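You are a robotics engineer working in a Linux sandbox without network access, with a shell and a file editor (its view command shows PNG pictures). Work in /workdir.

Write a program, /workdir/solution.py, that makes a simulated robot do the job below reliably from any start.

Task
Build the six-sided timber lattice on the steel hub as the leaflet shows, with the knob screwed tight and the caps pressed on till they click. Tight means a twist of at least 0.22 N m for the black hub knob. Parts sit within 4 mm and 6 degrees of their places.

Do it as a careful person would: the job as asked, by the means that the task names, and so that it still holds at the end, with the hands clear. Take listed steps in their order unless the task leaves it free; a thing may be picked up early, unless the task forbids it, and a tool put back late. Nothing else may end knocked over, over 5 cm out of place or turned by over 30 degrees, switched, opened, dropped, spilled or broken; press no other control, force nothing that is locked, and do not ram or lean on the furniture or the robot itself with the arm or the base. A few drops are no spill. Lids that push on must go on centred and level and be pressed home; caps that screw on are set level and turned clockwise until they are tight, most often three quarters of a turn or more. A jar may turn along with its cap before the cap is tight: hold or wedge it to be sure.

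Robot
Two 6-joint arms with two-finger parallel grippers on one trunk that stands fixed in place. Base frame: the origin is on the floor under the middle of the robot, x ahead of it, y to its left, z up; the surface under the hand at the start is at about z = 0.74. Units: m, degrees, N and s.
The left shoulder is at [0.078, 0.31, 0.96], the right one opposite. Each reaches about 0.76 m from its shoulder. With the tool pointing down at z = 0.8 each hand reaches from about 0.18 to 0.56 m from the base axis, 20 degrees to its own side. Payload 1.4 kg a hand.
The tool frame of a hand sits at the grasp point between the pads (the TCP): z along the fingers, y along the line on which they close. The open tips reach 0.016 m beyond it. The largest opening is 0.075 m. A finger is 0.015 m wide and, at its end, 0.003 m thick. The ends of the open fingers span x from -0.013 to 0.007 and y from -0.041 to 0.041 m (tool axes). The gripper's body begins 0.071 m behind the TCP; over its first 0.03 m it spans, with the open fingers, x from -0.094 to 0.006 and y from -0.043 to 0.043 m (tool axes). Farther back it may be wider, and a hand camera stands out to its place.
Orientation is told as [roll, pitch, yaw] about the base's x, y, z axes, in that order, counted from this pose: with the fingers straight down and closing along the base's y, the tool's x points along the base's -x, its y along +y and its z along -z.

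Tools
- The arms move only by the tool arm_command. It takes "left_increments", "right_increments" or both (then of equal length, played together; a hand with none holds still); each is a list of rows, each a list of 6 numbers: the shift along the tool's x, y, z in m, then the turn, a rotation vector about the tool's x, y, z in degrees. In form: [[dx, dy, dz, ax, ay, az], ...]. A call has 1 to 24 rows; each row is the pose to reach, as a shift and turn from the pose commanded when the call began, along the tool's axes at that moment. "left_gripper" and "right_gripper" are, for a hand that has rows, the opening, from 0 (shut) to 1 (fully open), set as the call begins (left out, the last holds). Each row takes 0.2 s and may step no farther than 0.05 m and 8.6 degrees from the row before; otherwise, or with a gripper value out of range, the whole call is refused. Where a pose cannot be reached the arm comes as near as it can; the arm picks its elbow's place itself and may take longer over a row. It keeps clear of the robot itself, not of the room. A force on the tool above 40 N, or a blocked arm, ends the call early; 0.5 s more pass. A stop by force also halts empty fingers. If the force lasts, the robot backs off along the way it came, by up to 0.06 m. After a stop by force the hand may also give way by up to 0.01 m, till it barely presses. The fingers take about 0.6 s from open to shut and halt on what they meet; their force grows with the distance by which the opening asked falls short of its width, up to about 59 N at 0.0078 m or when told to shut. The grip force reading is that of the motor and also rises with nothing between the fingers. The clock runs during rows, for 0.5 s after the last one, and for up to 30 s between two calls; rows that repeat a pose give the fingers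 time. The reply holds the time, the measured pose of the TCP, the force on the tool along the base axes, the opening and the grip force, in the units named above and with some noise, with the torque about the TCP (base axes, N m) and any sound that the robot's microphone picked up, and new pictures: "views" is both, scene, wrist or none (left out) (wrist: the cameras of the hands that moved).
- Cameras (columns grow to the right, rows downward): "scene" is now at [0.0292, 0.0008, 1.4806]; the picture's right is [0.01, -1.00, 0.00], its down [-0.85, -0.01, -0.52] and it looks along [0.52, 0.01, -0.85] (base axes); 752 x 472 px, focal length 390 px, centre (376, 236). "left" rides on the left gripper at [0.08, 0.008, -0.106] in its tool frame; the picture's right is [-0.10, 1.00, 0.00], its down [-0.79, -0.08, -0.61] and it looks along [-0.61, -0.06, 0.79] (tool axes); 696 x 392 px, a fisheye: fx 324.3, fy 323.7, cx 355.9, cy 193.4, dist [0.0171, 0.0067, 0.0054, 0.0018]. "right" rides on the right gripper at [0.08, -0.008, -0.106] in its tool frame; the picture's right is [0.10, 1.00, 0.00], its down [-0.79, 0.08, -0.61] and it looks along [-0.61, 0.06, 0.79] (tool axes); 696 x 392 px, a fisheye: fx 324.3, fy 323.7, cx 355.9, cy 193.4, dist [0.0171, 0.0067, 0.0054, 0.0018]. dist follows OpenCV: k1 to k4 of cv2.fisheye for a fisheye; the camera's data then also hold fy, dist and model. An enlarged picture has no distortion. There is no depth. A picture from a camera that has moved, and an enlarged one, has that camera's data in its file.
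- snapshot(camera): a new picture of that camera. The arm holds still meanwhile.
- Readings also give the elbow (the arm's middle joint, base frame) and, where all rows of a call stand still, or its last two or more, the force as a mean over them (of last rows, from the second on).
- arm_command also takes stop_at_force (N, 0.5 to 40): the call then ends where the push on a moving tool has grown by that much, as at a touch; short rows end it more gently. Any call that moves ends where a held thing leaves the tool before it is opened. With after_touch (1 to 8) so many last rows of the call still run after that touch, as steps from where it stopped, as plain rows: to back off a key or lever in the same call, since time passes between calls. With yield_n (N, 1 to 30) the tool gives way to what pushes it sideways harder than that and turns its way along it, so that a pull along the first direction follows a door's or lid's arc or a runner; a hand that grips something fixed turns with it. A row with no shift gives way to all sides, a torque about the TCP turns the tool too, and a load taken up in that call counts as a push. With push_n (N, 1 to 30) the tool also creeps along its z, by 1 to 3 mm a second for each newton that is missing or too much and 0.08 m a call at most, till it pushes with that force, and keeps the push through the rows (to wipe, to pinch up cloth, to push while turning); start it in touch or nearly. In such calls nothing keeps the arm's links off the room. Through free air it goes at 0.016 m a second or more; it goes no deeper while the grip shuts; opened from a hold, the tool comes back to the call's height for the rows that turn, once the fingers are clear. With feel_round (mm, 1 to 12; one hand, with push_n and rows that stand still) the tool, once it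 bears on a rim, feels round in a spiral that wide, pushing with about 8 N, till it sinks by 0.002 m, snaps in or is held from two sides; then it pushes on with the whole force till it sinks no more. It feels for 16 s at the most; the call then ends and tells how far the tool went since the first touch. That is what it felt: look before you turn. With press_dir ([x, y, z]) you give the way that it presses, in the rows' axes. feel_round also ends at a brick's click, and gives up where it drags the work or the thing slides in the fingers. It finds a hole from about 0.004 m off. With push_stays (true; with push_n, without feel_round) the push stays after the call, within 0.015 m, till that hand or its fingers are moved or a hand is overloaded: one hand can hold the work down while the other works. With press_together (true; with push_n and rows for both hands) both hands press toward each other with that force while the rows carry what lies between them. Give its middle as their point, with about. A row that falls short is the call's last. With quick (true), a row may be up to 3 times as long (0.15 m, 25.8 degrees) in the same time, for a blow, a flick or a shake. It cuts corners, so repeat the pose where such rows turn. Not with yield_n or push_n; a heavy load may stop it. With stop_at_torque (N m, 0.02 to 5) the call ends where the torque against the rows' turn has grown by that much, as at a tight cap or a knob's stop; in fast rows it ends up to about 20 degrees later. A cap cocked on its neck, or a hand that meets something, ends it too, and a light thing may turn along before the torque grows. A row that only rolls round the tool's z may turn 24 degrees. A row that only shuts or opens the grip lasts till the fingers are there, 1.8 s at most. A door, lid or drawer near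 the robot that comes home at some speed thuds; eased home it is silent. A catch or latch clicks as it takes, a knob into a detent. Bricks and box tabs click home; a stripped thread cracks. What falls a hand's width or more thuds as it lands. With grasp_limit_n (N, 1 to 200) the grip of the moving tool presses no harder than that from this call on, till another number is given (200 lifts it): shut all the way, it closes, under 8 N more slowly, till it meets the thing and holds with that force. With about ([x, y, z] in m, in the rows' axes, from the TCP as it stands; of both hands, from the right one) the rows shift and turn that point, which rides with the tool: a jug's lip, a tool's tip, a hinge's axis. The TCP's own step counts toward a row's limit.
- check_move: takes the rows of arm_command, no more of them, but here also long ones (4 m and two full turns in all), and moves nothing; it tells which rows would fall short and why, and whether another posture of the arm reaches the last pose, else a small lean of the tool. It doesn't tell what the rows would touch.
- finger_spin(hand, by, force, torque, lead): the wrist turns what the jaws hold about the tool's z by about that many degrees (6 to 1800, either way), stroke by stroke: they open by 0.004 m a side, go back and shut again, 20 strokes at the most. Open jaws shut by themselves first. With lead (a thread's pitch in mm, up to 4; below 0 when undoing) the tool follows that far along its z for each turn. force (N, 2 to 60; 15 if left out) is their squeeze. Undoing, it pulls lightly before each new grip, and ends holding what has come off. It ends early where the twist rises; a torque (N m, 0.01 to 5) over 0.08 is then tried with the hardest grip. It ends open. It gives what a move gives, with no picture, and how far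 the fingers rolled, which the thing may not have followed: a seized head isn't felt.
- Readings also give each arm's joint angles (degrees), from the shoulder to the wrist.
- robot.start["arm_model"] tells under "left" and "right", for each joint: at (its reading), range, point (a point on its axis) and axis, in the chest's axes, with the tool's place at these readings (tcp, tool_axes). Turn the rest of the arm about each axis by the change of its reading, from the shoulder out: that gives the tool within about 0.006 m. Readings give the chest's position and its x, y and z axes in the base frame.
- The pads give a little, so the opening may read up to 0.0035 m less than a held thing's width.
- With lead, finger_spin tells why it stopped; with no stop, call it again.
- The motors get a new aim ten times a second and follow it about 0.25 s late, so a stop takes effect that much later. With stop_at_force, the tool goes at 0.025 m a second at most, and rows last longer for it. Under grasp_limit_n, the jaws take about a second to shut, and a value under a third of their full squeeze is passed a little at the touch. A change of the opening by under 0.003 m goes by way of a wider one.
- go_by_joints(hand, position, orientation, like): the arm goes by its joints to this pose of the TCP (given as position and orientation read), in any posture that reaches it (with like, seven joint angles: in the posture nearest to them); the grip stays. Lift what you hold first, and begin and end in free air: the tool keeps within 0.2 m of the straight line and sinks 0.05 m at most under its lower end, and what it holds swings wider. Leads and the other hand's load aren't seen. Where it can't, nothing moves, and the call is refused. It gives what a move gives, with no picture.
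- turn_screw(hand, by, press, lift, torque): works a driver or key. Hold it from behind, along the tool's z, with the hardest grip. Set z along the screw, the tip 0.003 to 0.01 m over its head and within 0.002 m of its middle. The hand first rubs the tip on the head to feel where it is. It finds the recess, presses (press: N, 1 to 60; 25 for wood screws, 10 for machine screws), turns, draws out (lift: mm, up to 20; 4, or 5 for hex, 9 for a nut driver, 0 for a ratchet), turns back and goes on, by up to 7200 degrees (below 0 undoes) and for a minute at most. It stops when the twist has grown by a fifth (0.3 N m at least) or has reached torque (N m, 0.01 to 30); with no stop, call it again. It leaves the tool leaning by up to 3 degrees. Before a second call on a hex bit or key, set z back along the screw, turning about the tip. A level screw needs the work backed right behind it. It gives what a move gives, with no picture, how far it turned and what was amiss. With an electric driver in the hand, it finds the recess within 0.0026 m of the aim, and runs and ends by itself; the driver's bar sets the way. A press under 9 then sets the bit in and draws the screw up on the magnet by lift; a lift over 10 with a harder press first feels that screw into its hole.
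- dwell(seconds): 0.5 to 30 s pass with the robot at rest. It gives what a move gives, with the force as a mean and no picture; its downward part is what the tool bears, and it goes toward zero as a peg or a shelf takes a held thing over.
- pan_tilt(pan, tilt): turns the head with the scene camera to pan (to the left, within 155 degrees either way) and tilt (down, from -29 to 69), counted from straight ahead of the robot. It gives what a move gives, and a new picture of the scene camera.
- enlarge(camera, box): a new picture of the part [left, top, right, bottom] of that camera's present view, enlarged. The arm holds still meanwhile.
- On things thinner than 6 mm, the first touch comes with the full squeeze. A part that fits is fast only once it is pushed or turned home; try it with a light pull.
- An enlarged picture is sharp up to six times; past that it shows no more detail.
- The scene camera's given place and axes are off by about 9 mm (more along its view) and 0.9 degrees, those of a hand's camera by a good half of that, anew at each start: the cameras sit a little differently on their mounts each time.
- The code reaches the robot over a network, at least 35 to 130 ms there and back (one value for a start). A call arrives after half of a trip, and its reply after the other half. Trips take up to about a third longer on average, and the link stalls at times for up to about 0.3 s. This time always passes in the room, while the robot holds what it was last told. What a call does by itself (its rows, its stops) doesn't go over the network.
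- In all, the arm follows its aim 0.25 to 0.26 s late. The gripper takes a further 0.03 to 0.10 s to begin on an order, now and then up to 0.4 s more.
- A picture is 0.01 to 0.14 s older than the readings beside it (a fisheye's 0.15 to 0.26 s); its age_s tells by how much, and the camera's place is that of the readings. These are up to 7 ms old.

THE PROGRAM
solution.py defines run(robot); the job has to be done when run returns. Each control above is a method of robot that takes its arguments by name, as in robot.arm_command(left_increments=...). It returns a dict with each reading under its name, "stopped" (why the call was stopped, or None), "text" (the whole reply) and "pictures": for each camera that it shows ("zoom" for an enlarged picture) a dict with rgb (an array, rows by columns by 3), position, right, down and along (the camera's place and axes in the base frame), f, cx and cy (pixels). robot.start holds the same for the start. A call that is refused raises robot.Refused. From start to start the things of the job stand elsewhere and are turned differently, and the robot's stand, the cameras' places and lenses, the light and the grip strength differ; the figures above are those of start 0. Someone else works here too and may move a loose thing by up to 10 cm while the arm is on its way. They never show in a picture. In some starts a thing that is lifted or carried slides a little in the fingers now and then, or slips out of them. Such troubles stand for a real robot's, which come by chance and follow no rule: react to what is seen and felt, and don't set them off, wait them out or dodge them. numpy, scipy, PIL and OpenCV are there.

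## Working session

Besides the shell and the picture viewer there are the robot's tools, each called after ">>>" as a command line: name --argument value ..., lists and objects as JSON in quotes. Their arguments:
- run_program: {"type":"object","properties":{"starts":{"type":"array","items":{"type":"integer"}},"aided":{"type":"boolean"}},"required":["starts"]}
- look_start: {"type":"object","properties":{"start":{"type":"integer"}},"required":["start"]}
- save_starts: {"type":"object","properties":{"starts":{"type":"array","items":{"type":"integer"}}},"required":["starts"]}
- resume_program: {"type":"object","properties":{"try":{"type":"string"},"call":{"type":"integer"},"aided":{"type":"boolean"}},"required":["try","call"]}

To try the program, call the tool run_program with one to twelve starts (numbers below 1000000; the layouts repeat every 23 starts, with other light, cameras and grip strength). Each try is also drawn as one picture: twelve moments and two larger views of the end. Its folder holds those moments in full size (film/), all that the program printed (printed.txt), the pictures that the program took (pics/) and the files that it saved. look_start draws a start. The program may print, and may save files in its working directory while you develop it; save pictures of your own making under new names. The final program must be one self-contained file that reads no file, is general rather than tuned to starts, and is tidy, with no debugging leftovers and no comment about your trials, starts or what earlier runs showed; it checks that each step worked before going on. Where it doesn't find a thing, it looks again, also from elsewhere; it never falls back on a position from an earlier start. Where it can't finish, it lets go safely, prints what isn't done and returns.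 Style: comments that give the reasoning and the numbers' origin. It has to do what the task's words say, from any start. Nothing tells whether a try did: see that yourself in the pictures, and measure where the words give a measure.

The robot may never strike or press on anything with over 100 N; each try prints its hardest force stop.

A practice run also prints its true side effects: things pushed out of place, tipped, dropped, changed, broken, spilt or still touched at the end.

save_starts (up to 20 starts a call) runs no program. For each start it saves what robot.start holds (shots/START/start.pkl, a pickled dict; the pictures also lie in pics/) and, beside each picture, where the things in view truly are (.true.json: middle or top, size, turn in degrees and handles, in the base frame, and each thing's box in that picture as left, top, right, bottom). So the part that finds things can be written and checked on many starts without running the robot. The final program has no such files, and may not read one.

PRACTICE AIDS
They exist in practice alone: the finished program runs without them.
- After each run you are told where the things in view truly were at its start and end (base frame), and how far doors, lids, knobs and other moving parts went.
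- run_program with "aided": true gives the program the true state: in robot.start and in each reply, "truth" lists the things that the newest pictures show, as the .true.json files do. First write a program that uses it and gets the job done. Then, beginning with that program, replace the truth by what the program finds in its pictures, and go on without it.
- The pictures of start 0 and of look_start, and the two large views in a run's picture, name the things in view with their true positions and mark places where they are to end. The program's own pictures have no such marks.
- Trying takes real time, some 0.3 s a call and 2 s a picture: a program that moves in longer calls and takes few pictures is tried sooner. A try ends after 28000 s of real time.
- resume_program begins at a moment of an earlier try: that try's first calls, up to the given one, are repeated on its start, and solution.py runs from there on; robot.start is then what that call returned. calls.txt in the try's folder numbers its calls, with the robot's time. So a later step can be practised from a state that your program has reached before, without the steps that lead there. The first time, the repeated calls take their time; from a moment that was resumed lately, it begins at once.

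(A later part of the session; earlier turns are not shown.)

View /tmp/m.png

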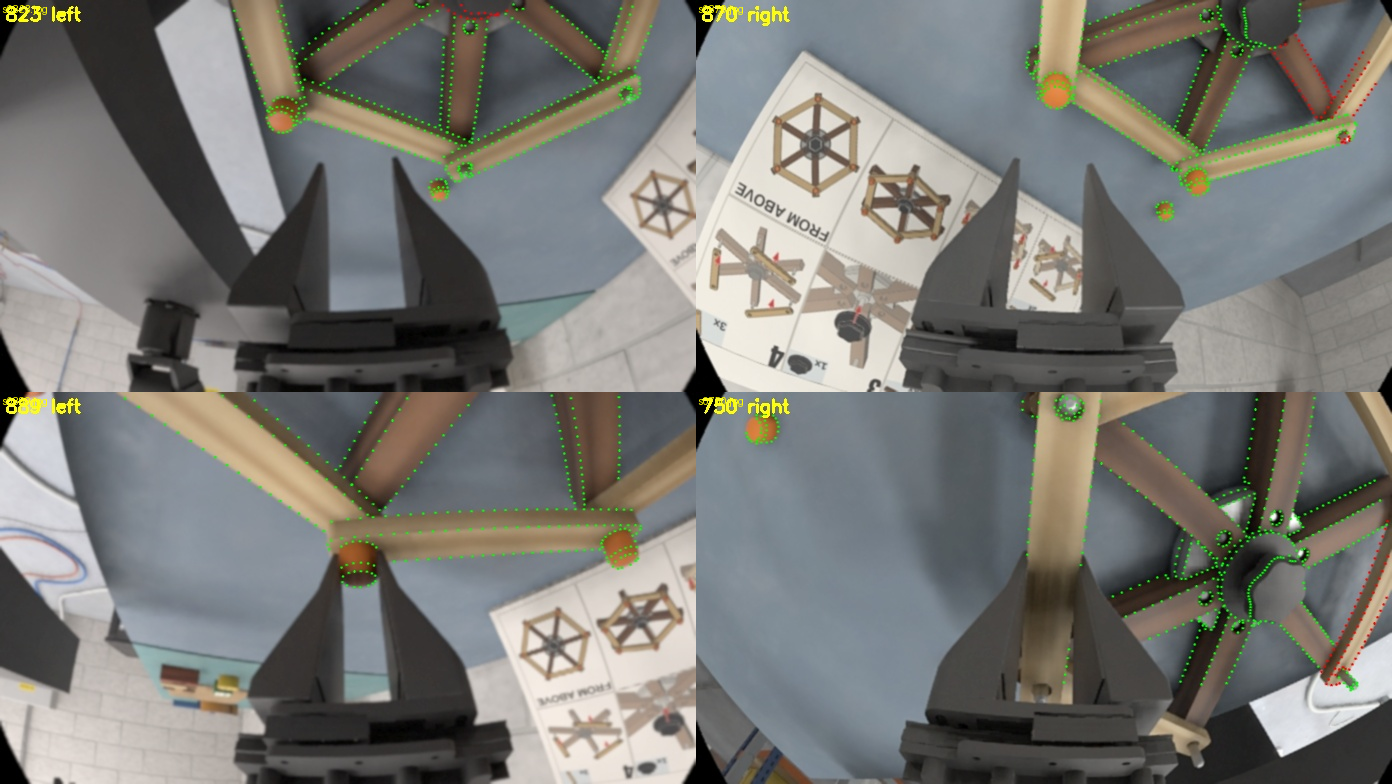

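```bash
cd /workdir; wc -l src/*.py dev/*.py; cat src/a00* src/a10* src/a20* src/a25*
```

```text
     9 src/a00_head.py
   111 src/a10_poses.py
   245 src/a20_shapes.py
    50 src/a25_hand.py
   193 src/a30_pictures.py
   329 src/a40_belief.py
   152 src/a50_kinematics.py
    76 src/a60_bench.py
    51 src/a70_room.py
   280 src/a80_grasps.py
   149 src/a90_arm.py
   140 src/b10_eyes.py
   278 src/b20_job.py
    50 dev/ba.py
    60 dev/ba2.py
    62 dev/base0.py
    36 dev/e1.py
    32 dev/e2.py
    36 dev/e3.py
    31 dev/e4.py
    26 dev/e5.py
    18 dev/e6.py
     4 dev/ed.py
    31 dev/em.py
    86 dev/harness.py
    43 dev/lib.py
     3 dev/m1.py
     3 dev/main.py
    16 dev/mk_off.py
    11 dev/mont.py
    21 dev/off.py
     7 dev/p00_head.py
   175 dev/p10_geom.py
   126 dev/p12_view.py
    29 dev/p14_arm.py
    65 dev/shapes_fit.py
     7 dev/st.py
    19 dev/t_cal.py
    23 dev/t_fing.py
    62 dev/t_fing2.py
    25 dev/t_knob.py
    21 dev/t_plan.py
    28 dev/t_surv.py
    12 dev/t_tone.py
  3231 total
import itertools

import cv2
import numpy as np
from scipy import ndimage
from scipy.optimize import linear_sum_assignment
from scipy.spatial import ConvexHull
from scipy.spatial.transform import Rotation


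# ----------------------------------------------------------------------------
# Poses (4 x 4 matrices)
# ----------------------------------------------------------------------------

X, Y, UP = np.eye(3)
FINGERS_DOWN = np.diag([-1.0, 1.0, -1.0])   # the tool's axes at roll = pitch = yaw = 0
MM, DEG = 1e-3, np.pi / 180


def pose(rotation=None, position=(0, 0, 0)):
    result = np.eye(4)
    if rotation is not None:
        result[:3, :3] = rotation
    result[:3, 3] = position
    return result


def inverse(T):
    return pose(T[:3, :3].T, -T[:3, :3].T @ T[:3, 3])


def apply(T, points):
    """Points moved by one pose, or by each of a stack of poses."""
    points = np.asarray(points, float)
    origin = T[..., :3, 3] if T.ndim == 2 else T[:, None, :3, 3]
    return points @ np.swapaxes(T[..., :3, :3], -1, -2) + origin


def turn(vector):
    return cv2.Rodrigues(np.asarray(vector, float))[0]


def turn_vector(rotation):
    return Rotation.from_matrix(rotation).as_rotvec()


def flat(x, y, yaw=0.0, z=0.0):
    """A level pose, or a stack of them."""
    x, y, yaw, z = np.broadcast_arrays(x, y, yaw, z)
    result = np.tile(np.eye(4), x.shape + (1, 1))
    result[..., 0, 0] = result[..., 1, 1] = np.cos(yaw)
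    result[..., 1, 0], result[..., 0, 1] = np.sin(yaw), -np.sin(yaw)
    result[..., :3, 3] = np.stack([x, y, z], -1)
    return result


def shift(x=0.0, y=0.0, z=0.0):
    return flat(x, y, 0.0, z)


def spin(angle):
    return flat(0.0, 0.0, angle)


def heading(T):
    return np.arctan2(T[..., 1, 0], T[..., 0, 0])


def lean_of(T):
    return np.arccos(np.clip(T[2, 2], -1, 1))


def wrap(angle, period=2 * np.pi):
    return (angle + period / 2) % period - period / 2


def unit(v):
    v = np.asarray(v, float)
    return v / np.maximum(np.linalg.norm(v, axis=-1, keepdims=True), 1e-12)


def norm(v):
    return np.linalg.norm(v, axis=-1)


def ramp(value, low, high):
    return np.clip((value - low) / (high - low), 0, 1)


def grid(*axes):
    """All combinations of these values, as one array for each axis."""
    return [values.ravel() for values in np.meshgrid(*axes, indexing="ij")]


def stepped(step):
    """The pose of a shift step[:3] and a turn step[3:]."""
    return pose(turn(step[3:]), step[:3])


def step_of(T):
    return np.r_[T[:3, 3], turn_vector(T[:3, :3])]


def between(a, b, part):
    """The pose that far on the straight way from a to b."""
    return a @ stepped(part * step_of(inverse(a) @ b))


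def twist(T):
    """Turns a small step along T's own axes into one along and about the base's axes."""
    result = np.zeros((6, 6))
    result[:3, :3] = result[3:, 3:] = T[:3, :3]
    result[:3, 3:] = np.cross(T[:3, 3], T[:3, :3].T).T
    return result


def spread(shifts, turns):
    """Six standard deviations, given in mm and degrees."""
    return np.r_[np.ones(3) * shifts * MM, np.ones(3) * turns * DEG]


# ----------------------------------------------------------------------------
# Shapes: the edges that a camera can see, and the solids that hide them
# ----------------------------------------------------------------------------

class Shape:
    """Sample points along a thing's edges, each with its tangent and its two faces."""

    SPACING = 2 * MM

    def __init__(self):
        self.samples = []    # rows: point, tangent, normal, normal, weight, toned
        self.rods = []       # upright cylinders, whose outline depends on the view
        self.solids = []     # convex bodies, as planes
        self.corners = []    # the same, as corners
        self.toned = True    # whether what is added now has the thing's main colour

    def line(self, a, b, one, other, weight=1.0, count=None):
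        a, b = np.array(a, float), np.array(b, float)
        count = count or max(1, round(norm(b - a) / self.SPACING))
        for part in (np.arange(count) + 0.75) / (count + 0.5):
            self.samples.append(np.r_[a + part * (b - a), unit(b - a), one, other, weight, self.toned])

    def ring(self, x, y, radius, z, one, other, weight=1.0, count=20, arc=(0, 2 * np.pi)):
        """A level circle; the faces' normals are given as (outward, upward)."""
        for angle in arc[0] + (np.arange(count) + 0.5) / count * (arc[1] - arc[0]):
            out = np.array([np.cos(angle), np.sin(angle), 0])
            self.samples.append(np.r_[np.array([x, y, z]) + radius * out, np.cross(UP, out),
                                      unit(one[0] * out + one[1] * UP),
                                      unit(other[0] * out + other[1] * UP), weight, self.toned])

    def hull(self, corners):
        self.corners.append(np.array(corners, float))
        self.solids.append(np.unique(ConvexHull(corners).equations.round(7), axis=0) * [1, 1, 1, -1])

    def prism(self, outline, bottom, top):
        self.hull([(x, y, z) for x, y in outline for z in (bottom, top)])

    def block(self, x0, x1, half, bottom, top):
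        self.prism(itertools.product((x0, x1), (-half, half)), bottom, top)

    def rod(self, x, y, radius, bottom, top, weight=1.0, count=6):
        angles = np.arange(12) * np.pi / 6
        self.prism(np.c_[x + radius * np.cos(angles), y + radius * np.sin(angles)], bottom, top)
        for part in (np.arange(count) + 0.75) / (count + 0.5):
            self.rods.append([x, y, bottom + part * (top - bottom), radius, weight, self.toned])

    def pin(self, x, y, bottom, top, chamfer, weight=1.0, count=6):
        """A rod with a chamfered end."""
        self.rod(x, y, PIN_RADIUS, bottom, top - chamfer, weight, count)
        self.ring(x, y, PIN_RADIUS, top - chamfer, (1, 0), (1, 1), weight, 16)
        self.ring(x, y, PIN_RADIUS - chamfer, top, (1, 1), (0, 1), weight / 2, 10)

    def done(self):
        self.samples = np.array(self.samples).reshape(-1, 14)
        self.rods = np.array(self.rods).reshape(-1, 6)
        self.fine = np.r_[self.samples[:, 13], np.tile(self.rods[:, 5], 2)] == 0
        corners = np.vstack(self.corners)
        self.points = np.vstack([corners[::1 + len(corners) // 60], self.samples[::6, :3]])
        self.middle = (corners.min(0) + corners.max(0)) / 2
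        self.radius = norm(corners - self.middle).max()
        return self

    def edges(self, eye):
        """Points, tangents, outward directions (zero unless the point is on the rim of the
        main colour), weights and whether they face the eye, all in the thing's own frame."""
        point, tangent, one, other, weight, toned = np.split(self.samples, [3, 6, 9, 12, 13], axis=1)
        sight = unit(eye - point)
        a, b = (one * sight).sum(1), (other * sight).sum(1)
        # Beside a face that is seen edge-on there are two edges in one place.
        facing = np.maximum(a, b) > 0.12
        outward = (one + other) * toned * (np.minimum(a, b) < 0)[:, None]
        toward = eye[:2] - self.rods[:, :2]
        distance = np.maximum(norm(toward), 1e-6)
        half = np.arccos(np.clip(self.rods[:, 3] / distance, 0, 1))
        angle = np.tile(np.arctan2(toward[:, 1], toward[:, 0]), 2) + np.r_[half, -half]
        side = np.c_[np.cos(angle), np.sin(angle), 0 * angle]
        rods = np.tile(self.rods, (2, 1))
        return (np.vstack([point, rods[:, :3] + side * rods[:, 3:4]]),
                np.vstack([tangent, 0 * side + UP]), np.vstack([outward, side * rods[:, 5:]]),
                np.r_[weight[:, 0], rods[:, 4]], np.r_[facing, np.tile(distance > 0.02, 2)])

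    def gap(self, points):
        """About how far these points (own frame) are outside the thing; never more than they are."""
        return np.min([(points @ planes[:, :3].T - planes[:, 3]).max(1) for planes in self.solids], axis=0)

    def hides(self, eye, points, grow):
        """Which of these points (own frame) lie behind the thing, grown by that much."""
        hidden = np.zeros(len(points), bool)
        near = np.flatnonzero(norm(np.cross(unit(points - eye), self.middle - eye)) < self.radius + grow)
        sight = eye - points[near]
        # The first 4 mm don't count: they lie in the point's own countersink or seat.
        first = 4 * MM / norm(sight)
        for planes in self.solids if len(near) else ():
            rate = sight @ planes[:, :3].T
            room = planes[:, 3] + grow - points[near] @ planes[:, :3].T
            limit = room / np.where(np.abs(rate) < 1e-12, 1e-12, rate)
            enter = np.where(rate <= -1e-12, limit, -np.inf).max(1)
            leave = np.where(rate > -1e-12, limit, np.inf).min(1)
            hidden[near] |= np.minimum(leave, 1) > np.maximum(enter, first)
        return hidden


# ----------------------------------------------------------------------------
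# The parts. Sizes are measured from enlarged pictures of them; a part's frame
# lies in the middle of its underside, with x along it.
# ----------------------------------------------------------------------------

TABLE = 0.74
PIN_RADIUS = 4 * MM                                   # pegs, stud and pins alike
HUB_RADIUS, PEG_CIRCLE, PEG_TOP, STUD_TOP = 50 * MM, 37 * MM, 23.4 * MM, 40.3 * MM
SPOKE_HEIGHT, SPOKE_HOLE, SPOKE_PIN, PIN_TOP = 27.5 * MM, -56 * MM, 52 * MM, 59.2 * MM
LATH_HEIGHT, LATH_HOLE = 10.6 * MM, 72.5 * MM
CAP_HEIGHT = 14.8 * MM
KNOB_HEIGHT = 24 * MM
SPOKE_CIRCLE = PEG_CIRCLE - SPOKE_HOLE                # the mounted spokes' middles
PIN_CIRCLE = SPOKE_CIRCLE + SPOKE_PIN
LATTICE_RADIUS = 165 * MM


def hub_shape():
    shape, disc, wedge = Shape(), 7.3 * MM, 16.2 * MM
    shape.rod(0, 0, HUB_RADIUS, 0, disc, count=2)
    shape.ring(0, 0, 49.8 * MM, disc, (1, 0), (0, 1), 1, 120)
    shape.toned = False
    shape.rod(0, 0, 9 * MM, disc, PEG_TOP, 0.7)
    shape.ring(0, 0, 9 * MM, PEG_TOP, (1, 0), (0, 1), 1, 28)
    shape.pin(0, 0, PEG_TOP, STUD_TOP, 1 * MM)
    outline = MM * np.array([(26.7, -1.9, 0), (47.05, -13.65, 0), (47.05, 13.65, 0), (26.7, 1.9, 0)])
    for angle in np.arange(6) * 60 * DEG:
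        shape.pin(*apply(spin(angle), PEG_CIRCLE * X)[:2], 12 * MM, PEG_TOP, 1.25 * MM, 0.7, 4)
        corners = apply(spin(angle + 30 * DEG), outline)
        shape.prism(corners[:, :2], disc, wedge)
        for a, b in zip(corners, np.roll(corners, -1, 0)):
            shape.line(a + wedge * UP, b + wedge * UP, UP, unit(np.cross(b - a, UP)))
    return shape.done()


def spoke_shape():
    """A bar, stepped at the hole's end to lie on the hub's disc, with a pin at the other."""
    shape, end, side, top = Shape(), 71 * MM, 11 * MM, SPOKE_HEIGHT
    step, under = -41 * MM, 8.1 * MM
    shape.block(-end, end, side, under, top)
    shape.block(step, end, side, 0, under)
    for way, bottom in ((-1, under), (1, 0)):
        y = way * side
        shape.line((-end, y, top), (end, y, top), UP, way * Y, 1, 50)
        shape.line((step, y, 0), (end, y, 0), -UP, way * Y, 0.5, 35)
        shape.line((-end, y, under), (step, y, under), -UP, way * Y, 0.5, 10)
        shape.line((step, y, 0), (step, y, under), -X, way * Y, 0.5, 3)
        x = way * end
        shape.line((x, -side, top), (x, side, top), UP, way * X)
        shape.line((x, -side, bottom), (x, side, bottom), -UP, way * X, 0.5)
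        for across in (-1, 1):
            shape.line((x, across * side, bottom), (x, across * side, top), way * X, across * Y)
    shape.toned = False
    shape.ring(SPOKE_HOLE, 0, 4.45 * MM, top - 0.5 * MM, (-1, 0.9), (0, 1), 1.2, 24)
    shape.pin(SPOKE_PIN, 0, top, PIN_TOP, 1.6 * MM, 1, 12)
    return shape.done()


def lath_shape():
    """A slat with round corners and a countersunk hole at each end."""
    shape, end, side, corner = Shape(), 86.4 * MM, 12 * MM, 5 * MM
    shape.block(corner / 3 - end, end - corner / 3, side, 0, LATH_HEIGHT)
    for z, up, weight in ((LATH_HEIGHT, 1, 1), (0, -1, 0.5)):
        for way in (-1, 1):
            shape.line((corner - end, way * side, z), (end - corner, way * side, z), up * UP, way * Y, weight, 55)
            shape.line((way * end, corner - side, z), (way * end, side - corner, z), up * UP, way * X, weight)
        for quarter, (x, y) in enumerate(((1, 1), (-1, 1), (-1, -1), (1, -1))):
            shape.ring(x * (end - corner), y * (side - corner), corner, z, (1, 0), (0, up), weight, 4,
                       (quarter * np.pi / 2, (quarter + 1) * np.pi / 2))
    shape.toned = False
    for x in (-LATH_HOLE, LATH_HOLE):
        shape.ring(x, 0, 5.8 * MM, LATH_HEIGHT, (0, 1), (0, 1), 0.6, 24)
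        shape.ring(x, 0, 4.5 * MM, LATH_HEIGHT - 1.4 * MM, (-1, 0.9), (-1, 0.9), 1, 24)
    return shape.done()


def cap_shape():
    shape, radius, shoulder = Shape(), 9.5 * MM, 11.4 * MM
    shape.rod(0, 0, radius, 0, shoulder)
    shape.rod(0, 0, 8 * MM, shoulder, CAP_HEIGHT, count=0)
    shape.ring(0, 0, radius, 0, (1, 0), (0, -1), 0.8, 36)
    shape.ring(0, 0, radius, shoulder, (1, 0), (1, 0.45), 0.5, 36)
    shape.ring(0, 0, 8 * MM, CAP_HEIGHT, (1, 0.45), (0, 1), 1, 36)
    return shape.done()


def knob_shape():
    """A flange, a neck, and a grip with six lobes, one of them along x."""
    shape, radius, flange, under, shoulder = Shape(), 29 * MM, 5 * MM, 14 * MM, 22 * MM
    shape.rod(0, 0, radius, 0, flange, count=1)
    shape.ring(0, 0, radius, 0, (1, 0), (0, -1), 1, 80)
    shape.ring(0, 0, radius, flange, (1, 0), (0, 1), 0.3, 80)
    angles = np.arange(66) * 2 * np.pi / 66
    lobes = apply(spin(angles), [X])[:, 0] * (20.4 + 1.45 * np.cos(6 * angles))[:, None] * MM
    shape.prism(lobes[::11, :2] * 0.99, under, KNOB_HEIGHT - MM)
    shape.toned = False
    for a, b in zip(lobes, np.roll(lobes, -1, 0)):
        out = unit(np.cross(b - a, UP))
        shape.line(a + under * UP, b + under * UP, out, -UP, 0.3)
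        shape.line(a + shoulder * UP, b + shoulder * UP, out, unit(out + UP), 0.7)
    return shape.done()


class Kind:
    """What all parts of one kind share."""

    def __init__(self, name, count, mass, shape, period, core, hem, yaws=(0,)):
        self.name, self.count, self.mass, self.shape = name, count, mass, shape
        self.ways = [spin(yaw * DEG) for yaw in yaws]   # what its colour leaves open
        self.turns = spin(np.arange(0, 359.9 * DEG, period or 15 * DEG))
        self.period = period     # the turn after which it looks the same; 0 if it is round
        self.core = core * MM    # points well inside it
        self.hem = hem * MM      # points round it that it doesn't cover, seen from up to 45 degrees


def box_points(xs, ys, zs):
    return np.transpose(grid(xs, ys, zs)).astype(float)


def circle_points(radius, z, count=12):
    angles = np.arange(count) * 2 * np.pi / count
    return np.c_[radius * np.cos(angles), radius * np.sin(angles), np.full(count, z)]


HUB = Kind("hub", 1, 0.65, hub_shape(), 60 * DEG,
           np.vstack([circle_points(46, 6, 24), circle_points(25, 10)]), circle_points(60, 5, 24),
           yaws=range(0, 60, 12))
SPOKE = Kind("spoke", 6, 0.06, spoke_shape(), 360 * DEG,
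             box_points(np.linspace(-67, 67, 9), (-7, 7), (9, 23)),
             np.vstack([box_points((-60, -20, 20, 60), (-27, 27), (14,)), box_points((-87, 87), (-6, 0, 6), (14,))]),
             yaws=(0, 180))
KNOB = Kind("knob", 1, 0.04, knob_shape(), 60 * DEG,
            np.vstack([circle_points(25, 3, 18), circle_points(12, 12, 6)]), circle_points(40, 8, 18),
            yaws=range(0, 60, 12))
LATH = Kind("lath", 6, 0.025, lath_shape(), 180 * DEG,
            box_points((-82, -58, -40, -20, 0, 20, 40, 58, 82), (-8, 0, 8), (7,)),
            np.vstack([box_points((-70, -25, 25, 70), (-21, 21), (5,)), box_points((-96, 96), (-6, 0, 6), (5,))]))
CAP = Kind("cap", 6, 0.003, cap_shape(), 0,
           np.vstack([circle_points(5, 4, 6), circle_points(5, 11, 6)]), circle_points(18, 7))
KINDS = HUB, SPOKE, KNOB, LATH, CAP
HOLES = {SPOKE: [SPOKE_HOLE * X], KNOB: [0 * X], LATH: [LATH_HOLE * X, -LATH_HOLE * X], CAP: [0 * X]}


# The hand, in its tool frame, from pictures of it and from the data sheet. A finger is a
# triangular plate, upright in front and slanting away behind; y counts from its pad.
FINGER_FRONT = MM * np.array([(6.3, 2.9, 16), (6.4, 5.6, 0), (7.3, 7.7, -14), (6.6, 14.8, -29), (6.9, 21.2, -45)])
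FINGER_BACK = MM * np.array([(-4.8, 0.1, 16), (-11.8, 0, 8), (-19.5, 0.2, 0), (-44, 0.9, -15)])
FINGER_TIP = 16 * MM
FULL_OPENING = 75 * MM


def finger_shape(side):
    shape, mirror = Shape(), np.array([1, side, 1])
    front, back = FINGER_FRONT * mirror, FINGER_BACK * mirror
    tip = front[0] * (1, 0, 1)
    for edge, other in ((front, side * Y - X), (back, 2 * side * Y - X)):
        for a, b in zip(edge, edge[1:]):
            shape.line(a, b, X, other)
    shape.line(tip, front[0], X, UP, 3, 3)
    shape.line(tip, back[0], -side * Y, UP)
    root = MM * mirror * np.array([(6.5, 0, -70), (6.5, 23.5, -52), (6.5, 23.5, -70), (-94, 0, -48), (-94, 23.5, -70)])
    shape.hull(np.vstack([tip, front[:3], back[:3], front[2] * (1, 0, 1)]))
    shape.hull(np.vstack([front[2:], back[2:], front[2] * (1, 0, 1), root]))
    return shape.done()


def palm_shape():
    shape = Shape()
    shape.block(-94 * MM, 8 * MM, 60 * MM, -100 * MM, -58 * MM)
    return shape.done()


FINGERS = [Kind("finger", 2, 0, finger_shape(side), 0, np.zeros(3), np.zeros(3)) for side in (-1, 1)]
PALM = palm_shape()


def hand_points():
    """Points on the hand's outside: x, y, z, and their shift along y for each unit of opening."""
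    depths = np.array([16, 12, 8, 3, -3, -10, -18, -27, -36, -46])
    thickness = np.interp(-depths * MM, -FINGER_FRONT[:, 2], FINGER_FRONT[:, 1]) / MM
    back = np.interp(-depths, (-16, 0, 29, 46), (-7, -26, -64, -94))
    points = [(x, side * y, z, side / 2) for side in (-1, 1) for z, outer, behind in zip(depths, thickness, back)
              for x in (6.5, behind) for y in (0, outer)]
    points += [(x, side * y, z, side / 2) for side in (-1, 1) for x, z in ((0, 16), (-38, -9), (-48, -17), (-58, -25))
               for y in (0, np.interp(-z, -depths, thickness))]
    palm, wrist = box_points((-94, -60, -26, 8), (-60, -30, 0, 30, 60), (-58,)), box_points((-94, 8), (-45, 45), (-100, -170))
    camera = box_points((64, 96), (-26, 0, 26), (-96, -130))
    points += [(*point, 0) for point in np.vstack([palm, wrist, camera])]
    return np.array(points) * (MM, MM, MM, 1)


HAND_POINTS = hand_points()
```

```bash
cd /workdir; cat src/a30* src/a40*
```

```text
# ----------------------------------------------------------------------------
# Pictures
# ----------------------------------------------------------------------------

class Picture:
    """A picture with its lens; the pose is the one that the robot reports."""

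    def __init__(self, data):
        self.height, self.width = data["rgb"].shape[:2]
        self.focal = np.array([data["f"], data.get("fy", data["f"])])
        self.dist = np.array(data["dist"]) if data.get("model") == "fisheye" else None
        # The centre is told from the picture's corner, and pixels are indexed by their middles.
        self.centre = np.array([data["cx"], data["cy"]]) - 0.5
        u, _, vt = np.linalg.svd(np.c_[data["right"], data["down"], data["along"]])
        self.pose = pose(u @ vt, data["position"])
        self.colour = cv2.GaussianBlur(data["rgb"].astype(np.float32), (0, 0), 0.8)
        # Ratios of the channels hardly change with shade, and a colour cast only shifts them.
        red, green, blue = cv2.split(np.log(self.colour + 6))
        self.hues = np.dstack([red - blue, green - (red + blue) / 2, (red + green + blue) / 3])
        self.tones = {}

    def bend(self, angle):
        return angle * (1 + sum(k * angle ** (2 * i + 2) for i, k in enumerate(self.dist)))

    def project(self, points):
        """Pixels of points given in the camera's frame."""
        if self.dist is None:
            plane = points[..., :2] / np.maximum(points[..., 2:], 1e-3)
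        else:
            off = np.maximum(norm(points[..., :2])[..., None], 1e-9)
            plane = points[..., :2] / off * self.bend(np.arctan2(off, points[..., 2:]))
        return plane * self.focal + self.centre

    def ground(self, camera, pixels, height=TABLE):
        """Where these pixels' rays meet a level plane (very far off, if they don't)."""
        plane = (np.asarray(pixels, float) - self.centre) / self.focal
        depth = np.ones_like(plane[..., :1])
        if self.dist is not None:
            bent = np.maximum(norm(plane)[..., None], 1e-9)
            angle = bent.copy()
            for _ in range(8):
                angle -= 0.9 * (self.bend(angle) - bent)
            plane, depth = plane / bent * np.sin(angle), np.cos(angle)
        rays = np.concatenate([plane, depth], -1) @ camera[:3, :3].T
        return camera[:3, 3] + rays * (height - camera[2, 3]) / np.minimum(rays[..., 2:], -1e-3)

    def inside(self, pixels, margin=3):
        good = ((pixels >= margin) & (pixels < np.array([self.width, self.height]) - margin)).all(-1)
        if self.dist is not None:   # the fisheye's corners may be black from 1.1 focal lengths
            good &= norm((pixels - self.centre) / self.focal) < 1.06
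        return good

    def sample(self, image, pixels):
        """The image at a 2-dimensional array of pixels."""
        pixels = np.asarray(pixels, np.float32)
        return np.concatenate([cv2.remap(image, rows, None, cv2.INTER_LINEAR, borderMode=cv2.BORDER_REPLICATE)
                               for rows in np.array_split(pixels, 1 + len(pixels) // 30000)])

    def bench_hues(self, camera, known):
        """The bench's colour: that of the bluest of what lies at its height in front of the robot."""
        hues = self.hues[2::5, 2::5].reshape(-1, 3)
        if known is None:
            rows, columns = grid(np.arange(2, self.height, 5), np.arange(2, self.width, 5))
            x, y, _ = self.ground(camera, np.c_[columns, rows]).T
            hues = hues[(x > 0.3) & (x < 0.8) & (abs(y) < 0.36)]
            return np.median(hues[hues[:, 0] < np.percentile(hues[:, 0], 10) + 0.1], axis=0)
        alike = (abs(hues[:, :2] - known[:2]) < (0.08, 0.05)).all(1)
        return np.r_[known[:2], np.median(hues[alike, 2])] if alike.mean() > 0.03 else known

    def classify(self, bench):
        """Maps, 0 to 1, of where each kind's colour is. Against the blue bench, the first hue
        is 0.2 for all that is grey or black, 0.7 to 0.8 for wood and 1.4 for the caps; the
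        second is 0.07 for the laths, -0.05 for the spokes and 0.15 for the green bench next door."""
        warm, green, light = cv2.split((self.hues - bench).astype(np.float32))
        orange = ramp(warm, 0.92, 1.2)
        wood = ramp(warm, 0.3, 0.55) * (1 - orange)
        pale = wood * ramp(green, -0.02, 0.04)
        grey = ramp(warm, 0.06, 0.15) * ramp(warm, 0.42, 0.28)
        black = grey * ramp(light, -0.1, -0.45)
        self.tones = {"bench": ramp(warm, 0.12, 0.07) * ramp(green, 0.09, 0.05), "hub": grey, "knob": black,
                      "finger": grey * ramp(light, 0.1, -0.2), "spoke": wood - pale, "lath": pale, "cap": orange}

    def tone(self, kind, blur):
        key = kind.name, round(blur * 2)
        if key not in self.tones:
            self.tones[key] = cv2.GaussianBlur(self.tones[kind.name], (0, 0), max(key[1] / 2, 0.5))
        return self.tones[key]


class Outline:
    """The visible edge points of one thing in one picture."""

    def __init__(self, picture, camera, kind, place, others=(), limit=300):
        self.picture, self.kind = picture, kind
        to_camera = inverse(camera) @ place
        eye = inverse(to_camera)[:3, 3]
        point, tangent, outward, weight, good = kind.shape.edges(eye)
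        index = np.flatnonzero(good)
        index = index[~kind.shape.hides(eye, point[index], -0.3 * MM)]
        whole = len(index)
        seen = apply(to_camera, point)
        index = index[(seen[index, 2] > 0.02) & picture.inside(picture.project(seen[index]))]
        for other, where in others if len(index) else ():
            to_other = inverse(where) @ place
            index = index[~other.hides(apply(to_other, eye), apply(to_other, point[index]), 0.7 * MM)]
        self.share = len(index) / max(whole, 1)
        pixel = picture.project(seen[index])
        along = picture.project(apply(to_camera, point[index] + MM * tangent[index])) - pixel
        scale = picture.focal[0] * MM / norm(seen[index])
        # An edge that points at the camera has no direction in the picture, and samples
        # that lie within 2.5 pixels of each other tell the same.
        keep = np.flatnonzero(norm(along) > 0.25 * scale)
        keep = keep[np.sort(np.unique(np.round(pixel[keep] / 2.5) @ (1, 4096), return_index=True)[1])]
        if len(keep) > limit:
            keep = keep[np.linspace(0, len(keep) - 1, limit).astype(int)]
        self.point, self.weight, self.pixel = point[index[keep]], weight[index[keep]], pixel[keep]
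        self.fine = kind.shape.fine[index[keep]]
        self.scale = picture.focal[0] * MM / norm(apply(to_camera, kind.shape.middle))   # pixels a mm
        normal = unit(along[keep]) @ np.array([[0.0, 1.0], [-1.0, 0.0]])
        out = picture.project(apply(to_camera, self.point + MM * outward[index[keep]])) - self.pixel
        out = (out * normal).sum(1)
        self.normal = normal * np.where(out < 0, -1, 1)[:, None]
        self.rim = np.abs(out) > 1e-6
        self.follow(camera, place)

    def __len__(self):
        return len(self.point)

    def follow(self, camera, place):
        """Project the points anew, with their pixels' change for a twist of the thing."""
        points = apply(place, self.point)
        seen = apply(inverse(camera), points)
        self.pixel = self.picture.project(seen)
        moved = self.picture.project(seen[:, None] + 1e-5 * camera[:3, :3])
        rate = np.swapaxes(moved - self.pixel[:, None], 1, 2) / 1e-5
        self.flow = np.concatenate([rate, np.cross(points[:, None], rate)], 2)
        self.across = (self.flow * self.normal[..., None]).sum(1)

    def contrast(self, reach):
        """Across each point, -reach to reach pixels: how steep the picture is, and how much
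        (0 to 1) that looks like this edge."""
        steps = np.arange(-reach - 2, reach + 3)
        along = self.normal @ np.array([[0.0, 1.0], [-1.0, 0.0]])
        line = self.pixel[:, None] + steps[:, None] * self.normal[:, None]
        colour = sum(self.picture.sample(self.picture.colour, line + k * along[:, None]) for k in (-1.2, 0, 1.2)) / 3
        grey, warmth = colour.mean(2), colour[..., 0] - colour[..., 2]
        steep = np.hypot(grey[:, 3:-1] - grey[:, 1:-3], 0.7 * (warmth[:, 3:-1] - warmth[:, 1:-3]))
        # At the rim the thing's colour ends; a shadow's edge or a neighbour's doesn't do that.
        tone = self.picture.sample(self.picture.tone(self.kind, 0.5), line)
        ends = np.where(self.rim[:, None], np.clip(0.7 + 2 * (tone[:, :-4] - tone[:, 4:]), 0.1, 2.5), 1)
        strength = ends * steep / (0.08 * grey[:, 2:-2] + 2.5)
        return steep, strength / (1 + strength)

    def match(self, reach):
        """Find for each point the edge that it most likely is, to a fraction of a pixel."""
        steep, likeness = self.contrast(reach + 1)
        before, here, after = steep[:, :-2], steep[:, 1:-1], steep[:, 2:]
        steps = np.arange(-reach, reach + 1)
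        likeness = likeness[:, 1:-1] * ((here >= before) & (here > after))
        best = (likeness * np.exp(-0.8 * (steps / reach) ** 2)).argmax(1)
        pick = np.arange(len(self)), best
        curve = np.minimum(before[pick] - 2 * here[pick] + after[pick], -1e-6)
        offset = steps[best] + np.clip(0.5 * (before[pick] - after[pick]) / curve, -0.5, 0.5)
        self.target = self.pixel + offset[:, None] * self.normal
        self.trust = ramp(likeness[pick], 0.2, 0.6)

    def misfit(self):
        return ((self.pixel - self.target) * self.normal).sum(1)

    def evidence(self, tolerance):
        """Normal equations for a twist of the thing; far-off points are taken for strays."""
        misfit = self.misfit()
        weight = self.weight * self.trust / (1 + (misfit / tolerance) ** 2) ** 2
        # A point is good to half a pixel, but more than some 100 only repeat each other's errors.
        weight *= 4 / (1 + weight.sum() / 100)
        # Blur and shade shift the whole rim in or out, by some 0.4 pixels: solve for that, too.
        rates = np.c_[self.across, self.rim]
        H, g = rates.T @ (rates * weight[:, None]), rates.T @ (weight * misfit)
        H[6, 6] += 1 / 0.4 ** 2
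        return H[:6, :6] - np.outer(H[:6, 6], H[6, :6]) / H[6, 6], g[:6] - H[:6, 6] * g[6] / H[6, 6]

    def judge(self, place):
        """Quality is the share of the points that lie on edges. Those that tell the place along
        the thing and those that tell it across count apart: a bar's long sides alone prove little.
        Detail counts the points on pins and holes that do, which tell a thing's ends apart."""
        hit = ramp(self.trust, 0, 0.5) * ramp(np.abs(self.misfit()) / max(1, 0.35 * self.scale), 1.6, 0.8)
        tells = self.weight[:, None] * (self.across[:, :3] @ place[:3, :2]) ** 2
        # Where one way is hardly seen, it is judged by all of the points.
        tells += 0.02 * tells.sum(1, keepdims=True)
        self.quality = (hit @ tells / tells.sum(0)).min()
        self.detail = (hit[self.fine].sum() + 2) / (self.fine.sum() + 4)


# ----------------------------------------------------------------------------
# What is known: one Kalman filter over the parts' poses and the errors of arms and cameras
# ----------------------------------------------------------------------------

FREE = 1e3   # a standard deviation that says nothing


class Belief:
    def __init__(self):
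        self.x, self.P = np.zeros(0), np.zeros((0, 0))

    def add(self, sigma):
        """Make room for more unknowns, and tell their indices."""
        old, new = len(self.x), len(sigma)
        self.x, self.P = np.pad(self.x, (0, new)), np.pad(self.P, (0, new))
        index = np.arange(old, old + new)
        self.P[index, index] = np.square(sigma)
        return index

    def fade(self, index, sigma, kept):
        """Let these unknowns drift back toward a fresh draw of that spread."""
        self.x[index] *= kept
        self.P[index] *= kept
        self.P[:, index] *= kept
        self.P[index, index] += (1 - kept ** 2) * np.square(sigma)

    def solve(self, J, H, g, x):
        """The state and covariance after evidence H, g (normal equations) on J x, taken at x."""
        PJ = self.P @ J.T
        gain = np.linalg.solve((np.eye(len(H)) + H @ J @ PJ).T, PJ.T).T
        P = self.P - gain @ H @ PJ.T
        return self.x + gain @ (H @ J @ (x - self.x) - g), (P + P.T) / 2


class Frame:
    """A pose that is uncertain relative to its parent: None (the room), an arm or another frame."""

    def __init__(self, belief, anchor, parent=None, sigma=(0,) * 6):
        self.belief, self.anchor, self.parent = belief, anchor, parent
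        self.index = belief.add(sigma)

    def locate(self, x):
        """The pose for this state, and its twist for a change of the state."""
        T, J = locate(self.parent, x)
        T, J = T @ self.anchor @ stepped(x[self.index]), J.copy()
        J[:, self.index] += twist(T)
        return T, J

    @property
    def pose(self):
        return self.locate(self.belief.x)[0]

    @property
    def local(self):
        return self.anchor @ stepped(self.belief.x[self.index])

    def put(self, local, parent, sigma=(0,) * 6):
        """Forget all that was known of this pose."""
        self.anchor, self.parent = local, parent
        self.belief.fade(self.index, 0.0, 0.0)
        self.loosen(sigma, level=True)

    def loosen(self, sigma, level=False, about=(0, 0, 0)):
        """It may have moved by about that much, turning about a point of its own: along its own
        axes, or with level, the base's."""
        self.anchor = self.local
        self.belief.x[self.index] = 0
        axes = twist(pose(self.pose[:3, :3].T if level else None, about))
        self.belief.P[np.ix_(self.index, self.index)] += axes @ np.diag(np.square(sigma)) @ axes.T

    def hand_over(self, parent):
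        """Ride on another parent from now on, from the same place and with the same doubts."""
        belief = self.belief
        (T, J), (base, base_J) = self.locate(belief.x), locate(parent, belief.x)
        change = np.eye(len(belief.x))
        change[self.index] = np.linalg.solve(twist(T), J - base_J)
        belief.P = change @ belief.P @ change.T
        belief.x[self.index] = 0
        self.anchor, self.parent = inverse(base) @ T, parent

    def assume(self, local, sigma):
        """Take it as known, to sigma along local's axes, that the pose on the parent is local."""
        belief = self.belief
        J = np.zeros((6, len(belief.x)))
        J[:, self.index] = np.eye(6)
        H = np.diag(1 / np.square(sigma))
        belief.x, belief.P = belief.solve(J, H, H @ step_of(inverse(local) @ self.local), belief.x)


def locate(frame, x):
    return (np.eye(4), np.zeros((6, len(x)))) if frame is None else frame.locate(x)


class Part(Frame):
    def __init__(self, belief, kind):
        super().__init__(belief, np.eye(4))
        self.kind = kind
        self.known = False   # whether it has been found
        self.seat = None     # its place in the lattice, once it sits there


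def climb(score, size, rounds, random):
    """Maximise score over a standard normal of that size, by sampling ever closer round the best."""
    mean, root = np.zeros(size), np.eye(size)
    for level in rounds:
        tries = mean + random.standard_normal((min(400 * size, 3000), size)) @ root.T
        best = tries[np.argsort(0.004 * np.square(tries).sum(1) - score(tries, level))[:15 + 3 * size]]
        mean = best[:8].mean(0)
        root = np.linalg.cholesky(np.atleast_2d(np.cov(best.T)) * 1.5 + 1e-8 * np.eye(size))
    return mean


class Sight:
    """A picture in which things are fitted; what fits goes into the belief."""

    GOOD = 0.5   # true fits have 0.6 to 0.95 of their points on edges, false ones under 0.4

    def __init__(self, picture, camera, things, screens=()):
        self.picture, self.camera, self.belief = picture, camera, camera.belief
        self.things = things       # all that may be in view
        self.screens = screens     # (shape, frame, offset) of what only hides things
        self.random = np.random.default_rng(0)

    def outlines(self, things, x):
        camera = self.camera.locate(x)[0]
        places = {thing: thing.locate(x)[0] for thing in {*self.things, *things}}
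        screens = [(shape, locate(frame, x)[0] @ offset) for shape, frame, offset in self.screens]
        return {thing: Outline(self.picture, camera, thing.kind, places[thing], screens +
                               [(other.kind.shape, places[other]) for other in self.things if other is not thing])
                for thing in things}

    def visible(self, things):
        """The outlines of those things of which enough should show for a fit."""
        camera = inverse(self.camera.pose)
        ahead = [thing for thing in things if (camera @ thing.pose)[2, 3] > 0]
        return {thing: o for thing, o in self.outlines(ahead, self.belief.x).items() if len(o) >= 20 and o.share > 0.2}

    def follow(self, outlines, x):
        """Bring the outlines up to this state; tell each thing's twist against the camera."""
        camera, camera_J = self.camera.locate(x)
        rates = []
        for thing, outline in outlines.items():
            place, J = thing.locate(x)
            outline.follow(camera, place)
            rates.append(J - camera_J)
        return rates

    def doubts(self, flow, root):
        """The main ways (columns) in which the state may be off so that it shows in the pixels."""
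        _, sizes, ways = np.linalg.svd(flow @ root / np.sqrt(len(flow)), full_matrices=False)
        return root @ ways[:min(9, (sizes > 0.35).sum())].T, norm(sizes)

    def search(self, outlines):
        """A state under which the outlines lie within a pixel or two of where they belong."""
        values, vectors = np.linalg.eigh(self.belief.P)
        root, x = vectors * np.sqrt(np.maximum(values, 0)), self.belief.x
        for coarse in (True, True, False):
            rates = self.follow(outlines, x)
            ways, doubt = self.doubts(np.vstack([o.across @ J for o, J in zip(outlines.values(), rates)]), root)
            if coarse and doubt > 4:
                x = x + ways @ self.by_colour(outlines, [J @ ways for J in rates], doubt)
                root = root * max(0.2, 3 / doubt)
            elif not coarse and ways.size:
                x = x + ways @ self.by_edges(outlines, [J @ ways for J in rates], doubt)
        return x

    def by_colour(self, outlines, rates, doubt):
        """Slide the rims until each thing's colour is inside of them and not outside."""
        rims = []
        for outline, rate in zip(outlines.values(), rates):
            rim = np.flatnonzero(outline.rim)
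            rim = rim[::1 + len(rim) * len(outlines) // 200]
            if len(rim):
                rims.append((outline, rim, (outline.flow[rim] @ rate).reshape(-1, rate.shape[1]).T))

        def score(tries, reach):
            total = np.zeros(len(tries))
            for outline, rim, flow in rims:
                width = min(reach, 8 * outline.scale)   # no part is thinner than 16 mm, as seen
                pixels = outline.pixel[rim] + (tries @ flow).reshape(len(tries), -1, 2)
                tone, step = self.picture.tone(outline.kind, reach * 0.6), width * outline.normal[rim]
                total += (self.picture.sample(tone, pixels - step) - self.picture.sample(tone, pixels + step)).mean(1)
            return total / max(len(rims), 1)

        return climb(score, rates[0].shape[1], np.geomspace(np.clip(doubt / 2.5, 2.5, 12), 2, 5), self.random)

    def by_edges(self, outlines, rates, doubt):
        """Slide the outlines until most of their points lie on edges."""
        reach = int(np.clip(3.5 * doubt, 4, 16))
        every = 1 + sum(map(len, outlines.values())) // 400
        likeness = np.vstack([outline.contrast(reach)[1] for outline in outlines.values()])[::every]
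        across = np.vstack([o.across @ rate for o, rate in zip(outlines.values(), rates)])[::every]
        weight = np.concatenate([outline.weight for outline in outlines.values()])[::every]
        likeness = np.pad(likeness, ((0, 0), (1, 1)), constant_values=0.1)

        def score(tries, blur):
            columns = np.clip(np.rint(tries @ across.T).astype(int) + reach + 1, 0, 2 * reach + 2)
            smooth = ndimage.gaussian_filter1d(likeness, blur, axis=1, mode="nearest")
            return smooth[np.arange(len(weight)), columns] @ weight / weight.sum()

        return climb(score, across.shape[1], (1.2, 0.8, 0.4), self.random)

    def refine(self, outlines, x, reaches):
        """Pull the outlines onto their edges; tell the state and its covariance."""
        for reach in reaches:
            for step in range(2):
                rates = self.follow(outlines, x)
                H, g = np.zeros((6 * len(rates),) * 2), np.zeros(6 * len(rates))
                for k, (thing, outline) in enumerate(outlines.items()):
                    if step == 0:
                        outline.match(round(reach * max(1, outline.scale / 3)))
                    own_H, own_g = outline.evidence(reach / 2 * max(1, outline.scale / 3))
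                    # Lens and model are good to 0.15 % of the distance and 0.2 degrees, no more.
                    place = thing.locate(x)[0]
                    distance = norm(place[:3, 3] - self.camera.locate(x)[0][:3, 3])
                    floor = twist(place) * spread(1.5 * distance, 0.2)
                    damping = np.linalg.inv(np.eye(6) + own_H @ floor @ floor.T)
                    rows = slice(6 * k, 6 * k + 6)
                    H[rows, rows], g[rows] = damping @ own_H, damping @ own_g
                x, P = self.belief.solve(np.vstack(rates), H, g, x)
        self.follow(outlines, x)
        return x, P

    def trial(self, things):
        """Fit these together, and tell the state, its covariance and the outlines that fit."""
        outlines = {thing: o for thing, o in self.outlines(things, self.belief.x).items() if len(o) >= 10}
        if not outlines:
            return self.belief.x, self.belief.P, {}
        x = self.search(outlines)
        outlines = {thing: o for thing, o in self.outlines(things, x).items() if len(o) >= 10}
        for reaches in ((3, 2.5, 2), (2,), (2,)):
            if not outlines:
                break
            x, P = self.refine(outlines, x, reaches)
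            for thing, outline in outlines.items():
                outline.judge(thing.locate(x)[0])
            good = {thing: outline for thing, outline in outlines.items() if outline.quality >= self.GOOD}
            if len(good) == len(outlines):
                return x, P, good
            outlines = good
        return self.belief.x, self.belief.P, {}

    def fit(self, things, least=1):
        """Fit these together; if at least so many fit, believe it and tell which."""
        x, P, good = self.trial(things)
        if len(good) < least:
            return {}
        self.belief.x, self.belief.P = x, P
        return good

    def track(self, things, frame, sigmas, least=1, level=True):
        """Fit these, granting that frame has moved by the first of sigmas that makes them fit."""
        for sigma in sigmas:
            frame.loosen(np.zeros(6))
            before = self.belief.P.copy()
            frame.loosen(sigma, level)
            good = self.fit(things, least)
            if good:
                return good
            self.belief.P = before
        return {}

    def adopt(self, part, place, angle):
        """Forget where a part was, and take it to lie on the bench where this picture shows it."""
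        part.put(place, None, sliding(100, angle))
        belief = self.belief
        camera, camera_J = self.camera.locate(belief.x)
        J = np.linalg.solve(twist(shift(*place[:3, 3])), part.locate(belief.x)[1] - camera_J)[:3]
        ray = unit(place[:3, 3] - camera[:3, 3])
        # Colour alone places a thing to some 3 mm across the line of sight.
        belief.x, belief.P = belief.solve(J, (np.eye(3) - np.outer(ray, ray)) / (3 * MM) ** 2, np.zeros(3), belief.x)

    def identify(self, part, place):
        """Fit a part that was spotted there, each way round that it may lie; tell if one fits."""
        belief, fits = self.belief, []
        before = belief.x, belief.P
        for way in part.kind.ways:
            belief.x, belief.P = before[0].copy(), before[1].copy()
            self.adopt(part, place @ way, 5 if part.kind.period else 0)
            x, P, good = self.trial([part])
            if good:
                fits.append((good[part].quality + good[part].detail, x, P, part.anchor))
        belief.x, belief.P = before
        if fits:
            _, belief.x, belief.P, part.anchor = max(fits, key=lambda fit: fit[0])
        part.known = bool(fits)
        return part.known

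    def spot(self, kind, allowed, count):
        """Up to count places on the bench where the kind's colour fills its shape and ends round it."""
        picture, camera = self.picture, self.camera.pose
        tone = picture.tone(kind, 0.5).copy()

        def erase(shape, place):
            for corners in shape.corners:
                seen = apply(inverse(camera) @ place, corners)
                if seen[:, 2].min() > 0.01:
                    rim = cv2.convexHull(np.rint(picture.project(seen)).astype(np.int32))
                    cv2.fillConvexPoly(tone, rim, 0)
                    cv2.polylines(tone, [rim], True, 0, 2)

        def score(places):
            pixels = picture.project(apply(inverse(camera) @ flat(*places.T, TABLE), np.vstack([kind.core, kind.hem])))
            tones = picture.sample(tone, pixels) * picture.inside(pixels, 0)
            return tones[:, :len(kind.core)].mean(1) - tones[:, len(kind.core):].mean(1)

        for thing in self.things:
            erase(thing.kind.shape, thing.pose)
        seeds = picture.ground(camera, np.argwhere(tone > 0.5)[:, ::-1], TABLE + kind.core[:, 2].mean())[:, :2]
        seeds = np.unique(np.rint(seeds[allowed(seeds)] / (5 * MM)), axis=0) * 5 * MM
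        yaws = np.arange(0, np.pi, 7.5 * DEG) if kind.period >= np.pi else np.zeros(1)
        places, found = np.c_[np.repeat(seeds, len(yaws), 0), np.tile(yaws, len(seeds))], []
        while len(found) < count and len(places):
            scores = score(places)
            best, steps = places[scores.argmax()], np.array([3 * MM, 3 * MM, 4 * DEG * (len(yaws) > 1)])
            if scores.max() < 0.35:
                break
            tries = best + self.random.standard_normal((400, 3)) * steps
            found.append(flat(*tries[np.argsort(-score(tries))[:20]].mean(0), TABLE))
            erase(kind.shape, found[-1])
            places = places[(scores > 0.15) & (norm(places[:, :2] - best[:2]) > 15 * MM)]
        return found


def sliding(distance, angle):
    """The spread (mm, degrees) of something that stays flat on what it lies on."""
    return spread(np.array([distance, distance, 0]), np.array([0, 0, angle]))
```

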